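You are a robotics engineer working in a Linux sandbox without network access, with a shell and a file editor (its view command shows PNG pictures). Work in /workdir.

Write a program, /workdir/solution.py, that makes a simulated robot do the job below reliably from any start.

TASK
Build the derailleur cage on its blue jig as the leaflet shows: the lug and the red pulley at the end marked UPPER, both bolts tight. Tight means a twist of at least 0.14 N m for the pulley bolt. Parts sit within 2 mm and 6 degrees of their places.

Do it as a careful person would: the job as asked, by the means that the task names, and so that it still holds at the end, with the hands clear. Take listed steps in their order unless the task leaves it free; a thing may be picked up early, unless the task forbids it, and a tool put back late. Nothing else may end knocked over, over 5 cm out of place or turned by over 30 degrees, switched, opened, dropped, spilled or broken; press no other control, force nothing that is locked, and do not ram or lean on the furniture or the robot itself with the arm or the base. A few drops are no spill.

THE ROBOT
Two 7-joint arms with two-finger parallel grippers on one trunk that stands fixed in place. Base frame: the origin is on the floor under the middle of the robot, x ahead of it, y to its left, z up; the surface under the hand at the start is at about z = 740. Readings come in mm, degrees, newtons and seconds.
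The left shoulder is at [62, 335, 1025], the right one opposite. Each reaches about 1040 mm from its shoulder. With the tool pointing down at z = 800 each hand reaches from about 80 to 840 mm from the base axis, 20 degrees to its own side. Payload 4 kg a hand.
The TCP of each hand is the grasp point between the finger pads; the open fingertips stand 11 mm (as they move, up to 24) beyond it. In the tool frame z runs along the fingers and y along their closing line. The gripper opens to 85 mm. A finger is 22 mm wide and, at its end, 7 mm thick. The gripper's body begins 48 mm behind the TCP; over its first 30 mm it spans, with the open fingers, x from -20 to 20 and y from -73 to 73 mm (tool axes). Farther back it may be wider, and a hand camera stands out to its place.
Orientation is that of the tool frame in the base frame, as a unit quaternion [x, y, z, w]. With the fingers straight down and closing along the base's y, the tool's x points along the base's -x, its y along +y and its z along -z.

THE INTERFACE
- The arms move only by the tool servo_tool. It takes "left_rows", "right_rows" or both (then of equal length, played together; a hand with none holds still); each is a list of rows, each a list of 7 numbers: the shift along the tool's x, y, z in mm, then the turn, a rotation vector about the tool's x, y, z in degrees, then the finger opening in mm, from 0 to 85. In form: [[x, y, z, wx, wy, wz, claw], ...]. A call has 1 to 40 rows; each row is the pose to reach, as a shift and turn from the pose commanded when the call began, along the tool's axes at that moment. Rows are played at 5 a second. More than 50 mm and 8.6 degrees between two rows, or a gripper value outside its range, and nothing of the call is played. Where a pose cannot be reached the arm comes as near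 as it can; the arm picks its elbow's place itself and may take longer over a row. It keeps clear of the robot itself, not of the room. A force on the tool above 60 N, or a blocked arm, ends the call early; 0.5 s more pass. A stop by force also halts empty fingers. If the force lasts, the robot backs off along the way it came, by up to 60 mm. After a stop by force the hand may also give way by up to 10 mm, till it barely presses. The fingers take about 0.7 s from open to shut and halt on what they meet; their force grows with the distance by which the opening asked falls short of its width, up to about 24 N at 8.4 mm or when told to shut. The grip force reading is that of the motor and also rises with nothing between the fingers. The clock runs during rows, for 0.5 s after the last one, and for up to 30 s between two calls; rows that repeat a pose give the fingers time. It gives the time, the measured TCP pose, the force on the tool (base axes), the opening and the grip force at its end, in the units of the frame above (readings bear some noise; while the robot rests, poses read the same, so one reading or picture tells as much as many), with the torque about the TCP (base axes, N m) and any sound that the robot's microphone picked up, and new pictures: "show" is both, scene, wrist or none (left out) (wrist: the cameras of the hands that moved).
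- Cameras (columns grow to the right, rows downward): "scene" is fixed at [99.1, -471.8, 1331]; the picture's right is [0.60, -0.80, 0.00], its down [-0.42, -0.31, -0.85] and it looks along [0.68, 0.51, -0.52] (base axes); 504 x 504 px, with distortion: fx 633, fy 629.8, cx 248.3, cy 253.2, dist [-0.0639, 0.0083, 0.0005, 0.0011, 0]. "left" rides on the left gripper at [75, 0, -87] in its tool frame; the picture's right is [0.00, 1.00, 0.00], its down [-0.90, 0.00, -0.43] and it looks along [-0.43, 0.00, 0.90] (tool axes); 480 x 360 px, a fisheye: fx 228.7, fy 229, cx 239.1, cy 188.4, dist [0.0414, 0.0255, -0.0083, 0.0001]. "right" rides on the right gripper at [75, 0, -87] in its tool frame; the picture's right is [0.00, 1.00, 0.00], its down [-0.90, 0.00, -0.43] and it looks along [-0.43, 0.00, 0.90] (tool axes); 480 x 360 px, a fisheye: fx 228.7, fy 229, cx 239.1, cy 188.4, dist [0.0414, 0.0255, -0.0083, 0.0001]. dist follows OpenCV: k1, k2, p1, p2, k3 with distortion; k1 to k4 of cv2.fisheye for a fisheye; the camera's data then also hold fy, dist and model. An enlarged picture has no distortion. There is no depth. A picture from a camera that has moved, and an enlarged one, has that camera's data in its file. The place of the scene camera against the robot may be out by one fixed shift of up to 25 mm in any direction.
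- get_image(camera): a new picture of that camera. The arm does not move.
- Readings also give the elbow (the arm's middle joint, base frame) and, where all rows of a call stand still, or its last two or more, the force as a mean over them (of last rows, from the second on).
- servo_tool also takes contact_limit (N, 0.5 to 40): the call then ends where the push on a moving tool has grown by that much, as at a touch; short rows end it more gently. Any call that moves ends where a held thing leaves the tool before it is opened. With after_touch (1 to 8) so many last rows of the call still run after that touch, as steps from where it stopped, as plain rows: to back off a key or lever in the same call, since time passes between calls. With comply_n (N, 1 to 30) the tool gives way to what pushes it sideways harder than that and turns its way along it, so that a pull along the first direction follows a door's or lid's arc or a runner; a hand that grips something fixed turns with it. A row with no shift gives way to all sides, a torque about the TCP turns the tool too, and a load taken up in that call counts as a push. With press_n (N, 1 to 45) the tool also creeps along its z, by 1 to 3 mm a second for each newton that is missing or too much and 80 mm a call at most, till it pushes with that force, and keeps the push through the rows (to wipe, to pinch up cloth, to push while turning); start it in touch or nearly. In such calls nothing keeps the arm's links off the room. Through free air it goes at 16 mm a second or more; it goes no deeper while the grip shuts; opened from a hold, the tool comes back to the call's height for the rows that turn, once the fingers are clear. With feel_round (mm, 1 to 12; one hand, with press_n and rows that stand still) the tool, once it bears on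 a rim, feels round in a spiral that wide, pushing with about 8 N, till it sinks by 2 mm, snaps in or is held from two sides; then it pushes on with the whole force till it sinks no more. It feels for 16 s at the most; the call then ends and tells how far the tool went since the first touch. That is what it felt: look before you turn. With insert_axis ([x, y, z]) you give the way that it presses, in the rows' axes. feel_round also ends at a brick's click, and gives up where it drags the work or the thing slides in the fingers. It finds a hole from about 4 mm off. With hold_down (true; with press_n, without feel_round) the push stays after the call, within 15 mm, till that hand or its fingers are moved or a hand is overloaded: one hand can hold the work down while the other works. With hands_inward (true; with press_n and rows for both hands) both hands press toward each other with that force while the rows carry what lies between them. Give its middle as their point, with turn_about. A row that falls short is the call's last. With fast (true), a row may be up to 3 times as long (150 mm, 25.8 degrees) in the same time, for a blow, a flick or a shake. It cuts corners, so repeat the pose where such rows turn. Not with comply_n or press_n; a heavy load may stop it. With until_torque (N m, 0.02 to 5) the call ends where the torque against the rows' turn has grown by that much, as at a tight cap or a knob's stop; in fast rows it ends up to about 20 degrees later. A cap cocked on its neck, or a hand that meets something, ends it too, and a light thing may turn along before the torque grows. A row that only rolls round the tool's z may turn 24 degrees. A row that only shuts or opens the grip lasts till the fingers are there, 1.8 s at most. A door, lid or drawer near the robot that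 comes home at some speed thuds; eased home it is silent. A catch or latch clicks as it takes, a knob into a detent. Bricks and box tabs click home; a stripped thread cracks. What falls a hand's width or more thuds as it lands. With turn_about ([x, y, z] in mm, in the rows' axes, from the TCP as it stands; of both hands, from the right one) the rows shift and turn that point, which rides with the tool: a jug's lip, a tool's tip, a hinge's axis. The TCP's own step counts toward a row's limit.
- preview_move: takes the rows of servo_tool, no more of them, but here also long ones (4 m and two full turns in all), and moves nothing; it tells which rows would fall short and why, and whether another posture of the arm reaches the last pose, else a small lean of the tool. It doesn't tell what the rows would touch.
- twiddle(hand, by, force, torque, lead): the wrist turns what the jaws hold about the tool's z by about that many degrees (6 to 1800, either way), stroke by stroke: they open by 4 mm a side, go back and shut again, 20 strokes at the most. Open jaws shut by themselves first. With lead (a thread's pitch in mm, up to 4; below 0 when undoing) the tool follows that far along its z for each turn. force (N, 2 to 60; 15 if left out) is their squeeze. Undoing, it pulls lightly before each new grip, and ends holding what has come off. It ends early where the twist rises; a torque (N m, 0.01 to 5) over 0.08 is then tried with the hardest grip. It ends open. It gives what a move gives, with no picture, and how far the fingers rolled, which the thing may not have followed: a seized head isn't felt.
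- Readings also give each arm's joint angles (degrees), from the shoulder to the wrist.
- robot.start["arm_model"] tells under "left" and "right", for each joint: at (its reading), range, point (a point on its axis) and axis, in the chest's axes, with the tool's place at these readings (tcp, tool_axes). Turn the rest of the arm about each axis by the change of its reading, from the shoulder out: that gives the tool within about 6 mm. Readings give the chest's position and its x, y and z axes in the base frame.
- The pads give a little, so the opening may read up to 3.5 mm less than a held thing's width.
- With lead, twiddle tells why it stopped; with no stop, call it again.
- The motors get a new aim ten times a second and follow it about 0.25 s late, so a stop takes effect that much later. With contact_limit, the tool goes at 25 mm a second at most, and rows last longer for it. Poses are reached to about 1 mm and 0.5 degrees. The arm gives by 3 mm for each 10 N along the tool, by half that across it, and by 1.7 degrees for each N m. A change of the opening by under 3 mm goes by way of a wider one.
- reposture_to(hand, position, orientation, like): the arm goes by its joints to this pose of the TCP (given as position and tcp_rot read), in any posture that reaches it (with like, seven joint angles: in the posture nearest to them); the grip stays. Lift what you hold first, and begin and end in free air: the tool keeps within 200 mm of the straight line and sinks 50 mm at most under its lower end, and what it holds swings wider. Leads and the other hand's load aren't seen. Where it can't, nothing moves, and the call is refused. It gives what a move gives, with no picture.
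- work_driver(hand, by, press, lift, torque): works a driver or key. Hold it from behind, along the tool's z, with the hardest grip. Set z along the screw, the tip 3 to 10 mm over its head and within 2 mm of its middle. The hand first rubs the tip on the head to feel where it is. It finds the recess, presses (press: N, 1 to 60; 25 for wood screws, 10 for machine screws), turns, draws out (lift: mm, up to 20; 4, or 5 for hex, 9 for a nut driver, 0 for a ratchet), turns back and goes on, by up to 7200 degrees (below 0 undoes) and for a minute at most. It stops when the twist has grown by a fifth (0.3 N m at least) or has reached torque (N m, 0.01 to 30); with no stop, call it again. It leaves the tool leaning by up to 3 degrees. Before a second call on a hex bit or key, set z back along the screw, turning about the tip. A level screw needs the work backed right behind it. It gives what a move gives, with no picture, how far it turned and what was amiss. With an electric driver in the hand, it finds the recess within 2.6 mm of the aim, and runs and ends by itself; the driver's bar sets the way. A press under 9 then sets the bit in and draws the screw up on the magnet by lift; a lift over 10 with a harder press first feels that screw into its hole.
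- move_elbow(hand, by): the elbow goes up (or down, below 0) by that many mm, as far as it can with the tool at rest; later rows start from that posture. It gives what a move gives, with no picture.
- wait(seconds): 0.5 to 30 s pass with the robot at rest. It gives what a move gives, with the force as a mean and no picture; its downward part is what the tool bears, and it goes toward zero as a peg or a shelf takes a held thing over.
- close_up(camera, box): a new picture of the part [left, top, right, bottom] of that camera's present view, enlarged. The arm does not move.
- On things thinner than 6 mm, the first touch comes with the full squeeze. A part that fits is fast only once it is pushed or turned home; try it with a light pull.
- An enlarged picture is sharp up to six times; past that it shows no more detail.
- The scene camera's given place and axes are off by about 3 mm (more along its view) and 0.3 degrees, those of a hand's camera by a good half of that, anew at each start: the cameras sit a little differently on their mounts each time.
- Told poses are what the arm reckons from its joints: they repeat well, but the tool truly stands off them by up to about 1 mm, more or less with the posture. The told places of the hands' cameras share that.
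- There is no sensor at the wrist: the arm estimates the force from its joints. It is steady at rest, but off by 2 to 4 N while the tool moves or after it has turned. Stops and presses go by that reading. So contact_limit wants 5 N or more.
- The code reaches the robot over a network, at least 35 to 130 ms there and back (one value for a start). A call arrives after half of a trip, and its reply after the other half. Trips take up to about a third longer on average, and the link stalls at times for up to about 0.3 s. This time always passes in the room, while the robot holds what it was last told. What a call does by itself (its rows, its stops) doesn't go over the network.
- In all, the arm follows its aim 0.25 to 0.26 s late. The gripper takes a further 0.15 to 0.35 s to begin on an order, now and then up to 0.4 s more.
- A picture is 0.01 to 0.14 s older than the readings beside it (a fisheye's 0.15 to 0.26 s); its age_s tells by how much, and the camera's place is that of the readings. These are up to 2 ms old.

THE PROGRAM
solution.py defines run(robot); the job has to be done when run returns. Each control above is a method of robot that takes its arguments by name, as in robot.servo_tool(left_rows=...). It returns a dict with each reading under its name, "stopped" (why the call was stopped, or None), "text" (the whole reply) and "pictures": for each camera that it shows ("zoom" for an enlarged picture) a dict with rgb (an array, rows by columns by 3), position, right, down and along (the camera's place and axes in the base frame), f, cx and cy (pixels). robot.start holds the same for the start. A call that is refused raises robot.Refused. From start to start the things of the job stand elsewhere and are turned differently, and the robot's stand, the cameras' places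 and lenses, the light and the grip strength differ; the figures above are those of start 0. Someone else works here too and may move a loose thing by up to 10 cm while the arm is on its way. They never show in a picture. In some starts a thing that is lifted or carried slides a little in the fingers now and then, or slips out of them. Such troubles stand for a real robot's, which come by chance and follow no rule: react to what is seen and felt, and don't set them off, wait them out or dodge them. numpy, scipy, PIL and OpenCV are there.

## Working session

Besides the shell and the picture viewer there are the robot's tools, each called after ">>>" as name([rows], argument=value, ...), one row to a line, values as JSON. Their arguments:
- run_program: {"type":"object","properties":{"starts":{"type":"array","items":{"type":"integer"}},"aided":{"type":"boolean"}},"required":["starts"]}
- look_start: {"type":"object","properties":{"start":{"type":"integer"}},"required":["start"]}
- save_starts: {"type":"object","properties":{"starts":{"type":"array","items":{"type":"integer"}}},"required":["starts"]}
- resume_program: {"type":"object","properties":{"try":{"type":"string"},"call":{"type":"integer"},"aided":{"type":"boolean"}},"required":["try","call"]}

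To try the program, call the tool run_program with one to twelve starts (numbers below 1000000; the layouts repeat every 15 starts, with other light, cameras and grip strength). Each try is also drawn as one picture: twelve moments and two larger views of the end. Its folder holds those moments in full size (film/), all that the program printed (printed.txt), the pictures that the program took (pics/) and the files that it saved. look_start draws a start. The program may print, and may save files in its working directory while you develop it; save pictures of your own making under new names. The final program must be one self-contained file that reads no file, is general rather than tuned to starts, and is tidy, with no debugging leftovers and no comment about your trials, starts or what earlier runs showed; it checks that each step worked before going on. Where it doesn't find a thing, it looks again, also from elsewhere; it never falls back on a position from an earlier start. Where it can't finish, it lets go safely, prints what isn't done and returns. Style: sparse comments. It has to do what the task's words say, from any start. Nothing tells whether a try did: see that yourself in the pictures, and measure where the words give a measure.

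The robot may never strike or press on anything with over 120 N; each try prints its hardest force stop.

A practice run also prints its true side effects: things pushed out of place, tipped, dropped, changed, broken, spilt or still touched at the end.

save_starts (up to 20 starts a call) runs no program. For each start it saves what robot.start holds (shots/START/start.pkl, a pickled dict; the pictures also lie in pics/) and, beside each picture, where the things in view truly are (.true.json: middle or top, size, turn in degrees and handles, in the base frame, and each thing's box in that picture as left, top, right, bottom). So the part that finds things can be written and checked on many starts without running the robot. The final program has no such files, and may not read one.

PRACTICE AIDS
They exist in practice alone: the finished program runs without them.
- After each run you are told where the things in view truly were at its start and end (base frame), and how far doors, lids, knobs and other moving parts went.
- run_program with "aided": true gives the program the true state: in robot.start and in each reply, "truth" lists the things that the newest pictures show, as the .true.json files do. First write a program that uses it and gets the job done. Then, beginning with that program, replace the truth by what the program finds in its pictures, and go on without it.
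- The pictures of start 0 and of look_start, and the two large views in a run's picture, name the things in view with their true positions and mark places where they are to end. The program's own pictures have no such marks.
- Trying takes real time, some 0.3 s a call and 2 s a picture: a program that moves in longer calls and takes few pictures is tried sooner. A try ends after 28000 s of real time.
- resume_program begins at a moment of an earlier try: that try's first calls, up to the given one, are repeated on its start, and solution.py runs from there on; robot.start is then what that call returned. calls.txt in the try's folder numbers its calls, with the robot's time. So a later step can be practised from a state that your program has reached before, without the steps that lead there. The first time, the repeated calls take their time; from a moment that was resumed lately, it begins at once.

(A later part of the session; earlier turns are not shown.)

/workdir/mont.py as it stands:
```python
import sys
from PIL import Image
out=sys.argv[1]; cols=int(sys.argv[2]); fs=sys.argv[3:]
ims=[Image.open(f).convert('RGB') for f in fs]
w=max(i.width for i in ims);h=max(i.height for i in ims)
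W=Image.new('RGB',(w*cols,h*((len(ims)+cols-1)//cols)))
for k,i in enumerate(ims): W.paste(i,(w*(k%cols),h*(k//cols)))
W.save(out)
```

>>> run_program(starts=[0,3,5,7,8,10], aided=true)

```text
start 0: the program ran to its end; ended at 2 s after 6 calls; force stops 0; side effects: none; picture: runs/006_start0/film.png
truly, at the start (base frame, mm): outer cage plate middle [651.0, 164.0, 767.0], turned -90.0 degrees; inner cage plate middle [739.0, 167.0, 761.0], turned -95.0 degrees; upper pulley middle [708.0, -165.0, 762.0], turned -90.0 degrees; pulley bush middle [660.0, -165.0, 762.0], turned -90.0 degrees; dust shield middle [626.0, -148.0, 761.0], turned -90.0 degrees; dust shield middle [626.0, -224.0, 761.0], turned -90.0 degrees; lower pulley middle [708.0, -243.0, 762.0], turned -90.0 degrees; pulley bush middle [662.0, -192.0, 750.0], turned -94.0 degrees; dust shield middle [626.0, -186.0, 761.0], turned -90.0 degrees; dust shield middle [626.0, -262.0, 761.0], turned -90.0 degrees; pulley bolt middle [808.0, -134.0, 747.0], turned -80.0 degrees; nineteen tooth sprocket middle [628.0, -406.0, 788.0], turned 90.0 degrees; seventeen tooth sprocket middle [683.0, -406.0, 784.0], turned 90.0 degrees; fifteen tooth sprocket middle [628.0, -522.0, 780.0], turned 90.0 degrees; twenty-five tooth sprocket middle [737.0, -407.0, 801.0], turned 90.0 degrees; twenty-one tooth sprocket middle [683.0, -522.0, 793.0], turned 90.0 degrees
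truly, at the end (base frame, mm): outer cage plate middle [651.0, 164.0, 767.0], turned -90.0 degrees; inner cage plate middle [739.0, 167.0, 761.0], turned -95.0 degrees; upper pulley middle [708.0, -165.0, 762.0], turned -90.0 degrees; pulley bush middle [660.0, -165.0, 762.0], turned -90.0 degrees; dust shield middle [626.0, -148.0, 761.0], turned -90.0 degrees; dust shield middle [626.0, -224.0, 761.0], turned -90.0 degrees; lower pulley middle [708.0, -243.0, 762.0], turned -90.0 degrees; pulley bush middle [662.0, -192.0, 750.0], turned -94.0 degrees; dust shield middle [626.0, -186.0, 761.0], turned -90.0 degrees; dust shield middle [626.0, -262.0, 761.0], turned -90.0 degrees; pulley bolt middle [808.0, -134.0, 747.0], turned -80.0 degrees; pulley bolt middle [791.0, -205.0, 755.0], turned -70.0 degrees; nineteen tooth sprocket middle [628.0, -406.0, 788.0], turned 90.0 degrees; seventeen tooth sprocket middle [683.0, -406.0, 784.0], turned 90.0 degrees; fifteen tooth sprocket middle [628.0, -522.0, 780.0], turned 90.0 degrees; twenty-five tooth sprocket middle [737.0, -407.0, 801.0], turned 90.0 degrees

start 3: the program ran to its end; ended at 2 s after 6 calls; force stops 0; side effects: none; picture: runs/006_start3/film.png
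truly, at the start (base frame, mm): outer cage plate middle [651.0, 314.0, 767.0], turned -90.0 degrees; inner cage plate middle [730.0, 314.0, 761.0], turned -94.0 degrees; upper pulley middle [708.0, -15.0, 762.0], turned -90.0 degrees; pulley bush middle [660.0, -15.0, 762.0], turned -90.0 degrees; dust shield middle [626.0, 2.0, 761.0], turned -90.0 degrees; dust shield middle [626.0, -74.0, 761.0], turned -90.0 degrees; lower pulley middle [708.0, -93.0, 762.0], turned -90.0 degrees; pulley bush middle [660.0, -95.0, 762.0], turned -90.0 degrees; dust shield middle [626.0, -36.0, 761.0], turned -90.0 degrees; dust shield middle [626.0, -112.0, 761.0], turned -90.0 degrees; pulley bolt middle [840.0, 62.0, 747.0], turned -108.0 degrees; nineteen tooth sprocket middle [628.0, -256.0, 788.0], turned 90.0 degrees; seventeen tooth sprocket middle [683.0, -256.0, 784.0], turned 90.0 degrees; fifteen tooth sprocket middle [628.0, -372.0, 780.0], turned 90.0 degrees; hex driver middle [768.0, -103.0, 815.0], turned -90.0 degrees; twenty-five tooth sprocket middle [737.0, -257.0, 801.0], turned 90.0 degrees
truly, at the end (base frame, mm): outer cage plate middle [651.0, 314.0, 767.0], turned -90.0 degrees; inner cage plate middle [730.0, 314.0, 761.0], turned -94.0 degrees; upper pulley middle [708.0, -15.0, 762.0], turned -90.0 degrees; pulley bush middle [660.0, -15.0, 762.0], turned -90.0 degrees; dust shield middle [626.0, 2.0, 761.0], turned -90.0 degrees; dust shield middle [626.0, -74.0, 761.0], turned -90.0 degrees; lower pulley middle [708.0, -93.0, 762.0], turned -90.0 degrees; pulley bush middle [660.0, -95.0, 762.0], turned -90.0 degrees; dust shield middle [626.0, -36.0, 761.0], turned -90.0 degrees; dust shield middle [626.0, -112.0, 761.0], turned -90.0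 degrees; pulley bolt middle [840.0, 62.0, 747.0], turned -108.0 degrees; nineteen tooth sprocket middle [628.0, -256.0, 788.0], turned 90.0 degrees; seventeen tooth sprocket middle [683.0, -256.0, 784.0], turned 90.0 degrees; fifteen tooth sprocket middle [628.0, -372.0, 780.0], turned 90.0 degrees; hex driver middle [768.0, -103.0, 815.0], turned -90.0 degrees; twenty-five tooth sprocket middle [737.0, -257.0, 801.0], turned 90.0 degrees

start 5: the program ran to its end; ended at 2 s after 6 calls; force stops 0; side effects: none; picture: runs/006_start5/film.png
truly, at the start (base frame, mm): outer cage plate middle [601.0, 214.0, 767.0], turned -90.0 degrees; inner cage plate middle [709.0, 219.0, 761.0], turned -91.0 degrees; upper pulley middle [658.0, -115.0, 762.0], turned -90.0 degrees; pulley bush middle [611.0, -127.0, 750.0], turned -92.0 degrees; dust shield middle [576.0, -98.0, 761.0], turned -90.0 degrees; dust shield middle [576.0, -174.0, 761.0], turned -90.0 degrees; lower pulley middle [658.0, -193.0, 762.0], turned -90.0 degrees; pulley bush middle [608.0, -161.0, 750.0], turned -88.0 degrees; dust shield middle [576.0, -136.0, 761.0], turned -94.0 degrees; dust shield middle [607.0, -218.0, 749.0], turned -87.0 degrees; pulley bolt middle [809.0, -121.0, 747.0], turned 97.0 degrees; nineteen tooth sprocket middle [578.0, -356.0, 788.0], turned 90.0 degrees; hex driver middle [718.0, -203.0, 815.0], turned -90.0 degrees; seventeen tooth sprocket middle [633.0, -356.0, 784.0], turned 90.0 degrees; twenty-five tooth sprocket middle [687.0, -357.0, 801.0], turned 90.0 degrees; fifteen tooth sprocket middle [578.0, -472.0, 780.0], turned 90.0 degrees
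truly, at the end (base frame, mm): outer cage plate middle [601.0, 214.0, 767.0], turned -90.0 degrees; inner cage plate middle [709.0, 219.0, 761.0], turned -91.0 degrees; upper pulley middle [658.0, -115.0, 762.0], turned -90.0 degrees; pulley bush middle [611.0, -127.0, 750.0], turned -92.0 degrees; dust shield middle [576.0, -98.0, 761.0], turned -90.0 degrees; dust shield middle [576.0, -174.0, 761.0], turned -90.0 degrees; lower pulley middle [658.0, -193.0, 762.0], turned -90.0 degrees; pulley bush middle [608.0, -161.0, 750.0], turned -88.0 degrees; dust shield middle [576.0, -136.0, 761.0], turned -94.0 degrees; dust shield middle [607.0, -218.0, 749.0], turned -87.0 degrees; pulley bolt middle [802.0, -32.0, 747.0], turned 22.0 degrees; pulley bolt middle [809.0, -121.0, 747.0], turned 97.0 degrees; nineteen tooth sprocket middle [578.0, -356.0, 788.0], turned 90.0 degrees; hex driver middle [718.0, -203.0, 815.0], turned -90.0 degrees; seventeen tooth sprocket middle [633.0, -356.0, 784.0], turned 90.0 degrees; twenty-five tooth sprocket middle [687.0, -357.0, 801.0], turned 90.0 degrees

start 7: the program ran to its end; ended at 2 s after 6 calls; force stops 0; side effects: none; picture: runs/006_start7/film.png
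truly, at the start (base frame, mm): outer cage plate middle [601.0, 214.0, 767.0], turned -90.0 degrees; inner cage plate middle [693.0, 215.0, 761.0], turned -90.0 degrees; upper pulley middle [658.0, -115.0, 762.0], turned -90.0 degrees; pulley bush middle [711.0, -111.0, 750.0], turned -90.0 degrees; dust shield middle [576.0, -98.0, 761.0], turned -90.0 degrees; dust shield middle [576.0, -174.0, 761.0], turned -90.0 degrees; lower pulley middle [658.0, -193.0, 762.0], turned -90.0 degrees; pulley bush middle [610.0, -195.0, 762.0], turned -90.0 degrees; dust shield middle [576.0, -136.0, 761.0], turned -90.0 degrees; dust shield middle [576.0, -212.0, 761.0], turned -90.0 degrees; pulley bolt middle [678.0, -60.0, 747.0], turned 88.0 degrees; pulley bolt middle [806.0, -116.0, 747.0], turned 100.0 degrees; nineteen tooth sprocket middle [578.0, -356.0, 788.0], turned 90.0 degrees; hex driver middle [718.0, -203.0, 815.0], turned -90.0 degrees; seventeen tooth sprocket middle [633.0, -356.0, 784.0], turned 90.0 degrees; leaflet middle [887.0, 140.0, 873.0], turned -81.0 degrees
truly, at the end (base frame, mm): outer cage plate middle [601.0, 214.0, 767.0], turned -90.0 degrees; inner cage plate middle [693.0, 215.0, 761.0], turned -90.0 degrees; upper pulley middle [658.0, -115.0, 762.0], turned -90.0 degrees; pulley bush middle [711.0, -111.0, 750.0], turned -90.0 degrees; dust shield middle [576.0, -98.0, 761.0], turned -90.0 degrees; dust shield middle [576.0, -174.0, 761.0], turned -90.0 degrees; lower pulley middle [658.0, -193.0, 762.0], turned -90.0 degrees; pulley bush middle [610.0, -195.0, 762.0], turned -90.0 degrees; dust shield middle [576.0, -136.0, 761.0], turned -90.0 degrees; dust shield middle [576.0, -212.0, 761.0], turned -90.0 degrees; pulley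 bolt middle [678.0, -60.0, 747.0], turned 88.0 degrees; pulley bolt middle [806.0, -116.0, 747.0], turned 100.0 degrees; nineteen tooth sprocket middle [578.0, -356.0, 788.0], turned 90.0 degrees; hex driver middle [718.0, -203.0, 815.0], turned -90.0 degrees; seventeen tooth sprocket middle [633.0, -356.0, 784.0], turned 90.0 degrees; leaflet middle [887.0, 140.0, 873.0], turned -81.0 degrees

start 8: the program ran to its end; ended at 2 s after 6 calls; force stops 0; side effects: none; picture: runs/006_start8/film.png
truly, at the start (base frame, mm): outer cage plate middle [651.0, 214.0, 767.0], turned -90.0 degrees; inner cage plate middle [743.0, 215.0, 761.0], turned -90.0 degrees; upper pulley middle [708.0, -115.0, 762.0], turned -90.0 degrees; pulley bush middle [659.0, -100.0, 750.0], turned -84.0 degrees; dust shield middle [626.0, -98.0, 761.0], turned -90.0 degrees; dust shield middle [626.0, -174.0, 761.0], turned -90.0 degrees; lower pulley middle [708.0, -193.0, 762.0], turned -90.0 degrees; pulley bush middle [660.0, -195.0, 762.0], turned -90.0 degrees; dust shield middle [643.0, -132.0, 749.0], turned -91.0 degrees; dust shield middle [626.0, -212.0, 761.0], turned -90.0 degrees; pulley bolt middle [756.0, -108.0, 755.0], turned 179.0 degrees; pulley bolt middle [775.0, -152.0, 755.0], turned 146.0 degrees; nineteen tooth sprocket middle [628.0, -356.0, 788.0], turned 90.0 degrees; seventeen tooth sprocket middle [683.0, -356.0, 784.0], turned 90.0 degrees; hex driver middle [768.0, -203.0, 815.0], turned -90.0 degrees; twenty-five tooth sprocket middle [737.0, -357.0, 801.0], turned 90.0 degrees
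truly, at the end (base frame, mm): outer cage plate middle [651.0, 214.0, 767.0], turned -90.0 degrees; inner cage plate middle [743.0, 215.0, 761.0], turned -90.0 degrees; upper pulley middle [708.0, -115.0, 762.0], turned -90.0 degrees; pulley bush middle [659.0, -100.0, 750.0], turned -84.0 degrees; dust shield middle [626.0, -98.0, 761.0], turned -90.0 degrees; dust shield middle [626.0, -174.0, 761.0], turned -90.0 degrees; lower pulley middle [708.0, -193.0, 762.0], turned -90.0 degrees; pulley bush middle [660.0, -195.0, 762.0], turned -90.0 degrees; dust shield middle [643.0, -132.0, 749.0], turned -91.0 degrees; dust shield middle [626.0, -212.0, 761.0], turned -90.0 degrees; pulley bolt middle [756.0, -108.0, 755.0], turned 179.0 degrees; pulley bolt middle [775.0, -152.0, 755.0], turned 146.0 degrees; nineteen tooth sprocket middle [628.0, -356.0, 788.0], turned 90.0 degrees; seventeen tooth sprocket middle [683.0, -356.0, 784.0], turned 90.0 degrees; hex driver middle [768.0, -203.0, 815.0], turned -90.0 degrees; twenty-five tooth sprocket middle [737.0, -357.0, 801.0], turned 90.0 degrees

start 10: the program ran to its end; ended at 2 s after 6 calls; force stops 0; side effects: none; picture: runs/006_start10/film.png
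truly, at the start (base frame, mm): outer cage plate middle [601.0, 314.0, 767.0], turned -90.0 degrees; inner cage plate middle [698.0, 314.0, 761.0], turned -87.0 degrees; upper pulley middle [658.0, -15.0, 762.0], turned -90.0 degrees; pulley bush middle [610.0, -15.0, 762.0], turned -90.0 degrees; dust shield middle [576.0, 2.0, 761.0], turned -90.0 degrees; dust shield middle [576.0, -74.0, 761.0], turned -90.0 degrees; lower pulley middle [658.0, -93.0, 762.0], turned -90.0 degrees; pulley bush middle [610.0, -95.0, 762.0], turned -90.0 degrees; dust shield middle [576.0, -36.0, 761.0], turned -90.0 degrees; dust shield middle [576.0, -112.0, 761.0], turned -89.0 degrees; pulley bolt middle [740.0, 66.0, 747.0], turned -81.0 degrees; pulley bolt middle [759.0, -34.0, 747.0], turned -26.0 degrees; nineteen tooth sprocket middle [578.0, -256.0, 788.0], turned 90.0 degrees; hex driver middle [718.0, -103.0, 815.0], turned -90.0 degrees; seventeen tooth sprocket middle [633.0, -256.0, 784.0], turned 90.0 degrees; twenty-five tooth sprocket middle [687.0, -257.0, 801.0], turned 90.0 degrees
truly, at the end (base frame, mm): outer cage plate middle [601.0, 314.0, 767.0], turned -90.0 degrees; inner cage plate middle [698.0, 314.0, 761.0], turned -87.0 degrees; upper pulley middle [658.0, -15.0, 762.0], turned -90.0 degrees; pulley bush middle [610.0, -15.0, 762.0], turned -90.0 degrees; dust shield middle [576.0, 2.0, 761.0], turned -90.0 degrees; dust shield middle [576.0, -74.0, 761.0], turned -90.0 degrees; lower pulley middle [658.0, -93.0, 762.0], turned -90.0 degrees; pulley bush middle [610.0, -95.0, 762.0], turned -90.0 degrees; dust shield middle [576.0, -36.0, 761.0], turned -90.0 degrees; dust shield middle [576.0, -112.0, 761.0], turned -89.0 degrees; pulley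 bolt middle [740.0, 66.0, 747.0], turned -81.0 degrees; pulley bolt middle [759.0, -34.0, 747.0], turned -26.0 degrees; nineteen tooth sprocket middle [578.0, -256.0, 788.0], turned 90.0 degrees; hex driver middle [718.0, -103.0, 815.0], turned -90.0 degrees; seventeen tooth sprocket middle [633.0, -256.0, 784.0], turned 90.0 degrees; twenty-five tooth sprocket middle [687.0, -257.0, 801.0], turned 90.0 degrees
```

```bash
cd /workdir; python3 mont.py pics/a.png 8 $(for d in $(ls -d runs/* | tail -6); do ls $d/pics/*zoom*.png; done); python3 -c "
from PIL import Image
i=Image.open('pics/a.png');i.resize((i.width//2,i.height//2),Image.LANCZOS).save('pics/a.png')"
```

```text
(no output)
```

View /workdir/pics/a.png

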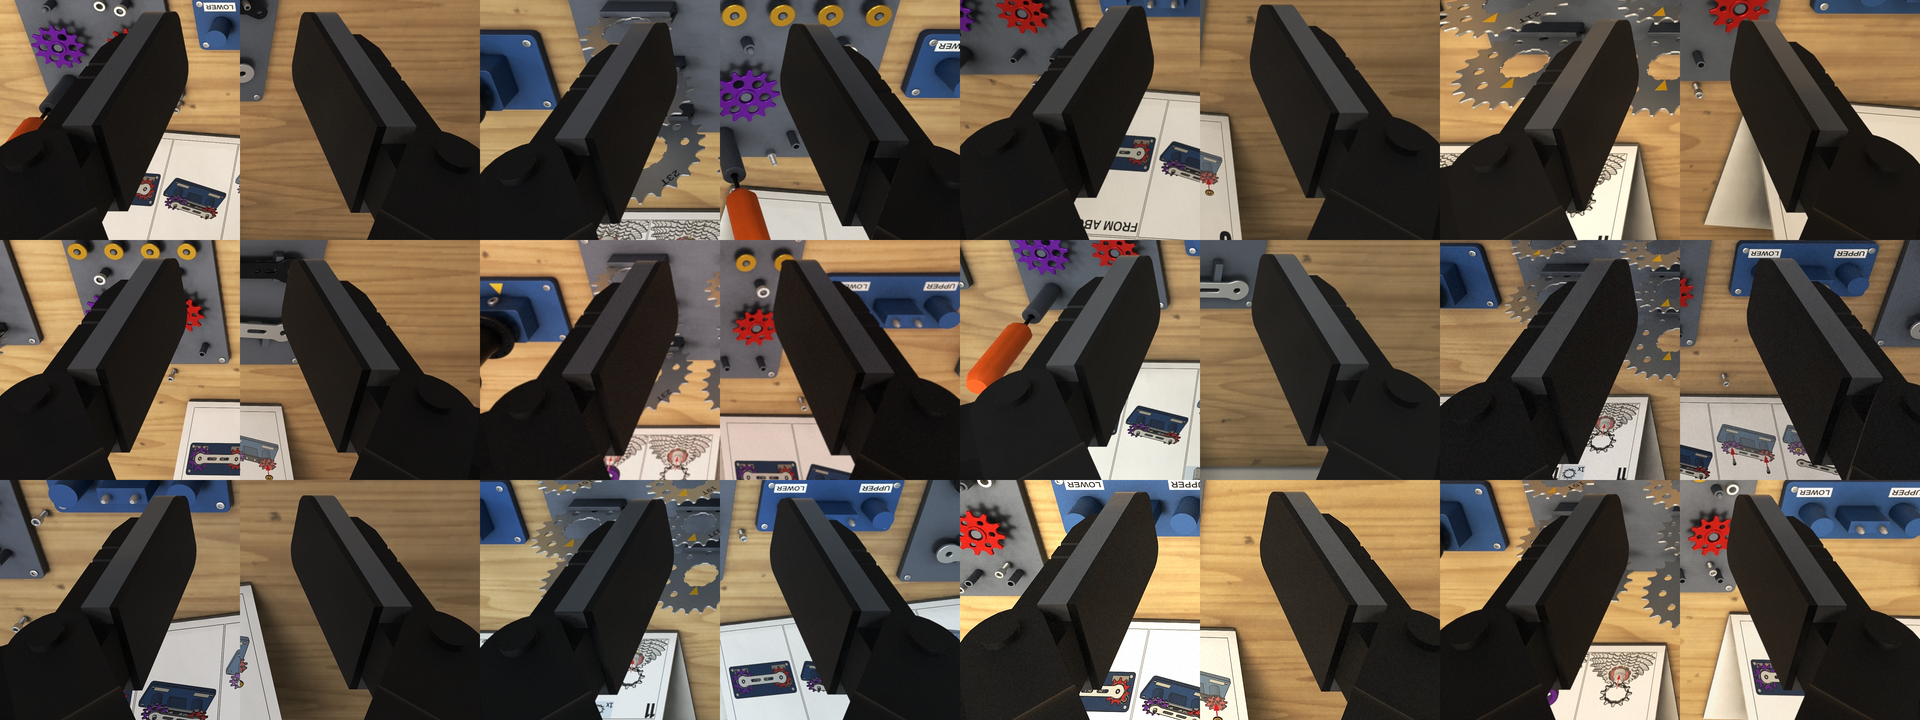

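```bash
cd /workdir; python3 - <<'E'
import pickle,numpy as np
from scipy.spatial.transform import Rotation as Rot
np.set_printoptions(precision=2,suppress=True,linewidth=200)
P=[];W=[]
for i in range(15):
    d=pickle.load(open(f'shots/{i}/start.pkl','rb'))
    for n in ('left','right'):
        c=d['pictures'][n];R=Rot.from_quat(d[n+'_tcp_rot']).as_matrix()
        A=R.T@np.array([c['right'],c['down'],c['along']]).T
        P.append(R.T@(c['position']-d[n+'_position']));W.append(np.degrees([A[0,0],A[2,0],np.arcsin(A[0,2])]))
        if i<4:print(i,n,P[-1],W[-1],c['f'],c['fy'],c['cx'],c['cy'],d[n+'_tcp_rot'])
print(np.mean(P,0),np.std(P,0),np.mean(W,0),np.std(W,0))
E
```

```text
0 left [ 75.8    0.25 -87.2 ] [ -0.01  -0.14 -25.43] 228.7 229.0 239.1 188.4 [-0.001, 1.0, 0.0, 0.0]
0 right [ 74.83   0.55 -87.05] [ -0.07  -0.08 -25.44] 228.7 229.0 239.1 188.4 [-0.001, 1.0, 0.0, 0.001]
1 left [ 73.8    0.55 -86.6 ] [  0.03  -0.07 -25.43] 228.7 229.0 239.1 188.4 [-0.001, 1.0, 0.0, 0.0]
1 right [ 75.    -0.68 -87.3 ] [  0.07  -0.12 -25.37] 228.7 229.0 239.1 188.4 [0.001, 1.0, 0.001, 0.0]
2 left [ 75.6   1.1 -86.9] [ -0.02   0.03 -25.5 ] 228.7 229.0 239.1 188.4 [0.0, 1.0, 0.0, 0.0]
2 right [ 74.43   0.15 -86.95] [ -0.03   0.06 -25.48] 228.7 229.0 239.1 188.4 [-0.001, 1.0, 0.0, 0.001]
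3 left [ 74.7   -0.95 -86.6 ] [  0.01  -0.05 -25.51] 228.7 229.0 239.1 188.4 [-0.001, 1.0, 0.0, 0.0]
3 right [ 75.8   0.2 -86.9] [  0.08   0.02 -25.51] 228.7 229.0 239.1 188.4 [0.0, 1.0, 0.0, 0.0]
[ 75.     0.16 -86.91] [0.57 0.6  0.18] [  0.01  -0.03 -25.47] [0.05 0.06 0.06]
```

```bash
cd /workdir; mkdir -p src; cat > src/a_geom.py <<'E'
"""Builds the derailleur cage on its jig. Lengths are in mm, angles in degrees."""
import cv2
import numpy as np
from scipy.ndimage import map_coordinates
from scipy.spatial.transform import Rotation

EX, EY, EZ = np.eye(3)


def vec(*values):
    return np.array(values, float)


def unit(v):
    v = np.asarray(v, float)
    return v / np.maximum(np.linalg.norm(v, axis=-1, keepdims=True), 1e-12)


def norm(v):
    return float(np.linalg.norm(v))


def gap(a, b):
    return norm(np.asarray(a)[:2] - np.asarray(b)[:2])


def at_height(p, z):
    return vec(p[0], p[1], z)


def rot(turn):
    return cv2.Rodrigues(np.radians(np.asarray(turn, float)))[0]


def turn_of(R):
    return Rotation.from_matrix(R).as_rotvec(degrees=True)


def heading(v):
    return float(np.degrees(np.arctan2(v[1], v[0])))


def level(yaw):
    return vec(np.cos(np.radians(yaw)), np.sin(np.radians(yaw)), 0)


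def wrap(angle, period=360.):
    return (angle + period / 2) % period - period / 2


def tilt_of(axis):
    return float(np.degrees(np.arccos(np.clip(axis[2], -1, 1))))


def tool_axes(yaw, lean=0.):
    """Fingers down, the camera on the side `yaw`; with `lean` the tips swing out to that side."""
    return rot(yaw * EZ) @ rot(-lean * EY) @ np.diag([1., -1., -1.])


class Pose:
    def __init__(self, p=(0, 0, 0), R=np.eye(3)):
        self.p, self.R = np.array(p, float), np.array(R, float)

    def __matmul__(self, other):
        return Pose(self(other.p), self.R @ other.R)

    def __call__(self, points):
        return np.asarray(points, float) @ self.R.T + self.p

    def local(self, points):
        return (np.asarray(points, float) - self.p) @ self.R

    def inverse(self):
        return Pose(-self.p @ self.R, self.R.T)

    def shifted(self, by):
        return Pose(self.p + by, self.R)

    def nudged(self, step):
        return Pose(self.p + step[:3], rot(step[3:6]) @ self.R)

    @property
    def yaw(self):
        return heading(self.R[:, 0])

    @property
    def axis(self):
        return self.R[:, 2]


E
cat > src/b_view.py <<'E'
# ---------------------------------------------------------------- pictures and edge fitting

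class View:
    """A picture with its lens and the pose of its camera."""

    def __init__(self, picture, pose=None):
        self.rgb = np.asarray(picture['rgb'])
        self.pose = pose or told_pose(picture)
        self.f = vec(picture['f'], picture.get('fy', picture['f']))
        self.centre = vec(picture['cx'], picture['cy'])
        self.dist = picture.get('dist')
        self.fisheye = picture.get('model') == 'fisheye'
        self.size = vec(self.rgb.shape[1], self.rgb.shape[0])

    def _bend(self, angle):
        k = self.dist
        return 1 + angle ** 2 * (k[0] + angle ** 2 * (k[1] + angle ** 2 * (k[2] + angle ** 2 * k[3])))

    def project(self, points):
        v = self.pose.local(points)
        if self.fisheye:
            r = np.maximum(np.linalg.norm(v[..., :2], axis=-1, keepdims=True), 1e-9)
            angle = np.minimum(np.arctan2(r, v[..., 2:]), 1.6)
            return v[..., :2] / r * angle * self._bend(angle) * self.f + self.centre
        xy = v[..., :2] / np.maximum(v[..., 2:], 1e-3)
        if self.dist is not None:
            r2 = np.minimum((xy ** 2).sum(-1, keepdims=True), 2)
            xy = xy * (1 + r2 * (self.dist[0] + r2 * self.dist[1]))
        return xy * self.f + self.centre

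    def rays(self, pixels):
        xy = seen = (np.asarray(pixels, float) - self.centre) / self.f
        if self.fisheye:
            angle = r = np.maximum(np.linalg.norm(seen, axis=-1, keepdims=True), 1e-9)
            for _ in range(8):
                angle = r / self._bend(angle)
            xy = seen / r * np.tan(np.minimum(angle, 1.5))
        elif self.dist is not None:
            for _ in range(5):
                r2 = (xy ** 2).sum(-1, keepdims=True)
                xy = seen / (1 + r2 * (self.dist[0] + r2 * self.dist[1]))
        return unit(np.concatenate([xy, np.ones_like(xy[..., :1])], -1)) @ self.pose.R.T

    def on_plane(self, pixels, z):
        rays = self.rays(pixels)
        return self.pose.p + rays * (z - self.pose.p[2]) / np.minimum(rays[..., 2:], -1e-3)

    def inside(self, pixels, margin=0):
        return np.all((pixels >= margin) & (pixels <= self.size - 1 - margin), axis=-1)

    def scale(self, point):
        """Pixels per mm at a point."""
        return self.f[0] / self.pose.local(point)[2]


def told_pose(picture):
    axes = np.array([picture['right'], picture['down'], picture['along']], float).T
    return Pose(picture['position'], Rotation.from_matrix(axes).as_matrix())


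def sample(image, pixels):
    flat = np.asarray(pixels, np.float32).reshape(-1, pixels.shape[-2], 2)
    values = cv2.remap(image, flat, None, cv2.INTER_LINEAR, borderMode=cv2.BORDER_REPLICATE)
    return values.reshape(pixels.shape[:-1] + image.shape[2:])


E
cat > dev/fingerfit.py <<'E'
import sys,glob,pickle
exec(open('src/a_geom.py').read());exec(open('src/b_view.py').read())
from scipy.optimize import least_squares
np.set_printoptions(precision=2,suppress=True,linewidth=200)
NOM=Pose([75,0,-87],rot(-25.47*EY)@np.array([[0,-1,0],[1,0,0],[0,0,1.]]))
def line(a,b,n):
    a=vec(*a);b=vec(*b);t=np.linspace(0,1,n)[:,None]
    return a+(b-a)*t,np.tile(unit(b-a),(n,1))
def model(g,s):
    y0,zt,zb,r,w,t1,t2,slope=g
    segs=[]
    def add(PT,bright): segs.append((PT[0],PT[1],np.broadcast_to(vec(*bright) if np.ndim(bright)==1 else bright,PT[0].shape)))
    add(line((-w,y0,zb+2),(-w,y0,zt-r),24),(0,-1,0))
    a=np.radians(np.linspace(0,90,6));N=np.c_[-np.cos(a),0*a,np.sin(a)]
    add((vec(-w+r,y0,zt-r)+r*N,np.cross(N,EY)),N)
    add(line((-w+r,y0,zt),(w-r,y0,zt),12),(0,0,1))
    a=np.radians(np.linspace(55,90,4));N=np.c_[np.cos(a),0*a,np.sin(a)]
    add((vec(w-r,y0,zt-r)+r*N,np.cross(N,EY)),N)
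    a=np.radians(34);x=w-r+r*np.cos(a);z=zt-r+r*np.sin(a)
    add(line((x,y0+1.5,z),(x,y0+t2-.7,z),14),(1,0,0))
    add(line((w,y0+t1,zb+1),(w,y0+t1,zt-r),20),(0,1,0))
    add(line((w,y0+t2,zb+1),(w,y0+t2,zt-r-9),14),(0,-1,0))
    add(line((-w,y0+.5,zb),(-w,y0+3.5,zb),10),(-1,0,0))
    P,T,B=[np.concatenate([q[i] for q in segs]) for i in range(3)]
    P=P.copy();P[:,1]+=slope*(P[:,2]-zt)
    m=vec(1,s,1)
    return P*m,T*m,B*m
def normals(v,P,T,B):
    u=v.project(P);t=unit(v.project(P+.05*T)-u);n=np.c_[-t[:,1],t[:,0]]
    return u,n*np.sign((n*(v.project(P+.05*B)-u)).sum(1))[:,None]
cams=[]
for f in sorted(glob.glob('runs/006*/log.pkl')):
    L=pickle.load(open(f,'rb'))
    for k in (0,2):
        vs=[View(L[k+i][2],NOM) for i in (0,1)]
        for v in vs:v.g=cv2.GaussianBlur(v.rgb.astype(np.float32).mean(2),(0,0),.8);v.lg=cv2.GaussianBlur(np.log(v.g+10),(0,0),2.5)
        cams.append(vs)
g=vec(42.5,11.2,-26.3,5,11,1.15,7.5,0)
X=[]
for vs in cams:
    best=None
    D=np.stack(np.meshgrid(*[np.arange(-4,4.1,.4)]*3),-1).reshape(-1,3);sc=0
    for v,s in zip(vs,(-1,1)):
        P,T,B=model(g,s);u,n=normals(v,P,T,B)
        U=v.project(P[None]-D[:,None])
        sc=sc+np.clip(sample(v.lg,U+3*n)-sample(v.lg,U-3*n),-.1,.5).mean(1)
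    X.append(np.r_[D[sc.argmax()],0,0,0]);print(X[-1],sc.max())
X=np.array(X)
for it,reach in enumerate((9,6,4,3,3)):
    obs=[]
    for vs,x in zip(cams,X):
        for v,s in zip(vs,(-1,1)):
            v.pose=NOM.nudged(x);u,n=normals(v,*model(g,s));t=np.arange(-reach,reach+.01,.25)
            U=u[:,None]+t[None,:,None]*n[:,None]
            d=sample(v.g,U+.75*n[:,None])-sample(v.g,U-.75*n[:,None]);k=d.argmax(1)
            obs.append((u+t[k][:,None]*n,n,(d.max(1)>2.5)&(k>0)&(k<len(t)-1)))
    def res(z):
        g=z[:8];out=[];i=0;M={s:model(g,s)[0] for s in (-1,1)}
        for vs,x in zip(cams,z[8:].reshape(-1,6)):
            for v,s in zip(vs,(-1,1)):
                v.pose=NOM.nudged(x);e,n,ok=obs[i];i+=1
                out.append(((v.project(M[s])-e)*n).sum(1)*ok/.5)
            out.append(x/vec(1.5,1.5,1.5,.1,.1,.1))
        out.append([(g[4]-11)/.02,(g[0]-42.5)/.1])
        return np.concatenate(out)
    r=least_squares(res,np.r_[g,X.ravel()],loss='soft_l1');g=r.x[:8];X=r.x[8:].reshape(-1,6)
    print(g,g[-1]*100,np.sqrt(np.mean(r.fun**2))*.5,np.median(abs(r.fun))*.5)
print(X,X.mean(0),X.std(0))
R=r.fun[:-2].reshape(len(cams),-1)[:,:-6].reshape(len(cams),2,-1)*.5
print(np.median(R,0).round(1))
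E
python3 dev/fingerfit.py
```

```text
[-2.   0.4  2.   0.   0.   0. ] 0.7938875
[-0.4 -1.6  2.8  0.   0.   0. ] 0.74034977
[-2.   0.8 -1.2  0.   0.   0. ] 0.76799625
[ 1.2 -0.8 -0.8  0.   0.   0. ] 0.74322754
[-0.   0.4  0.4  0.   0.   0. ] 0.69371986
[ 1.6 -1.2  0.4  0.   0.   0. ] 0.75916475
[ 1.6 -0.8 -1.6  0.   0.   0. ] 0.7482121
[-2.4 -2.4  4.   0.   0.   0. ] 0.69727373
[ 0.8 -1.6 -0.4  0.   0.   0. ] 0.74859023
[ 0.4 -0.4  0.4  0.   0.   0. ] 0.755626
[-1.6 -1.6  1.6  0.   0.   0. ] 0.7246693
[-1.2  0.8  0.8  0.   0.   0. ] 0.7537772
[ 42.82  11.7  -25.99   4.99  10.93   1.72   6.79   0.  ] 0.03920552112758051 1.4134004316474587 0.16281642870408644
[ 42.84  11.75 -25.95   4.94  10.92   1.75   6.82   0.  ] 0.056081443077774365 0.7071081969080454 0.18761854391533234
[ 42.84  11.72 -25.96   4.93  10.91   1.75   6.82   0.  ] 0.04295734218204165 0.5470503820540787 0.20721683014095854
[ 42.84  11.73 -25.95   4.92  10.91   1.75   6.82   0.  ] 0.048780621545349206 0.43621755669805745 0.21210735426859834
[ 42.84  11.73 -25.95   4.93  10.92   1.74   6.81   0.  ] 0.047221454639087515 0.42956539634167756 0.21956333249495552
[[-0.8   0.83  1.51  0.08 -0.1   0.09]
 [ 0.15 -1.51  2.21  0.06  0.24 -0.07]
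 [-1.08  1.3  -1.08  0.04 -0.14  0.24]
 [ 1.94 -0.89 -1.56  0.07  0.15 -0.08]
 [ 0.85  0.06 -0.3  -0.04  0.14 -0.19]
 [ 2.56 -0.72 -0.36  0.06  0.06  0.2 ]
 [ 2.69 -0.25 -1.56  0.07 -0.15  0.29]
 [-2.04 -1.81  4.22  0.21 -0.01  0.08]
 [ 2.01 -1.29 -0.7   0.01 -0.06  0.13]
 [ 1.13 -0.13 -0.15  0.    0.12  0.11]
 [-0.79 -0.89  1.07  0.13  0.03  0.2 ]
 [-0.27  0.86 -0.11 -0.06 -0.01 -0.01]] [ 0.53 -0.37  0.26  0.05  0.02  0.08] [1.5  0.95 1.63 0.07 0.12 0.14]
[[ 0.1 -0.   0.1 -0.   0.1 -0.  -0.   0.1  0.2  0.1  0.2  0.   0.1  0.2  0.1  0.   0.   0.2  0.   0.1 -0.   0.   0.   0.1  0.1  0.2  0.2  0.2 -0.  -0.  -0.   0.  -0.  -0.  -0.  -0.  -0.  -0.  -0.
  -0.  -0.  -0.  -0.8 -0.5 -0.3 -0.  -1.5 -1.   0.5  0.   0.5  0.5  0.5  0.4  0.4  0.5  0.5  0.5  0.5  0.5  0.  -0.   0.1  0.   0.   0.   0.   0.  -0.   0.1  0.   0.   0.   0.   0.   0.   0.  -0.
  -0.  -0.  -0.  -0.  -0.  -0.  -0.  -0.  -0.  -0.  -0.  -0.   0.   0.1 -0.   0.1  0.2  0.   0.   0.1  0.   0.   0.   0.   0.   0. ]
 [-0.  -0.  -0.1  0.   0.  -0.  -0.  -0.   0.  -0.  -0.  -0.  -0.  -0.2 -0.1 -0.  -0.2 -0.1 -0.2 -0.1 -0.1 -0.1 -0.2 -0.2 -0.2 -0.  -0.  -0.  -0.   0.   0.   0.   0.  -0.   0.1  0.   0.   0.   0.2
   0.1  0.2  0.2 -0.1 -0.1 -0.   0.2 -0.7 -0.5  0.3 -0.2 -0.4 -0.1 -0.5 -0.5 -0.5 -0.5 -0.5 -0.5 -0.5 -0.5 -0.1 -0.1 -0.  -0.  -0.  -0.1 -0.  -0.  -0.  -0.  -0.1 -0.  -0.  -0.  -0.  -0.   0.  -0.
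   0.  -0.   0.   0.  -0.   0.  -0.   0.1 -0.  -0.  -0.  -0.  -0.  -0.  -0.  -0.   0.   0.  -0.  -0.  -0.1 -0.  -0.  -0.  -0.1 -0.1]]
```

```bash
cd /workdir; cat > dev/top.py <<'E'
import sys,pickle
exec(open('src/a_geom.py').read());exec(open('src/b_view.py').read())
rows=[]
for i,z in ((9,740),(9,0)):
    d=pickle.load(open(f'shots/{i}/start.pkl','rb'));row=[]
    for n in ('scene','left','right'):
        v=View(d['pictures'][n]);s=3
        X,Y=np.meshgrid(np.arange(1300,-200,-s),np.arange(1100,-850,-s),indexing='ij')
        u=v.project(np.stack([X,Y,X*0+z],-1));im=sample(v.rgb,u)*v.inside(u)[...,None]
        im=np.ascontiguousarray(im.astype(np.uint8))
        for x in range(-200,1300,200):
            for y in range(-800,1100,200): cv2.circle(im,((1100-y)//s,(1300-x)//s),2+2*(x==0 and y==0),(0,255,0),-1)
        row.append(im)
    rows.append(np.hstack(row))
cv2.imwrite('pics/a.png',np.vstack(rows)[...,::-1])
E
python3 dev/top.py; python3 mont.py pics/b.png 4 shots/9/pics/000_left.png shots/10/pics/000_left.png shots/12/pics/000_left.png runs/003_start10/film/03*
```

```text
(no output)
```

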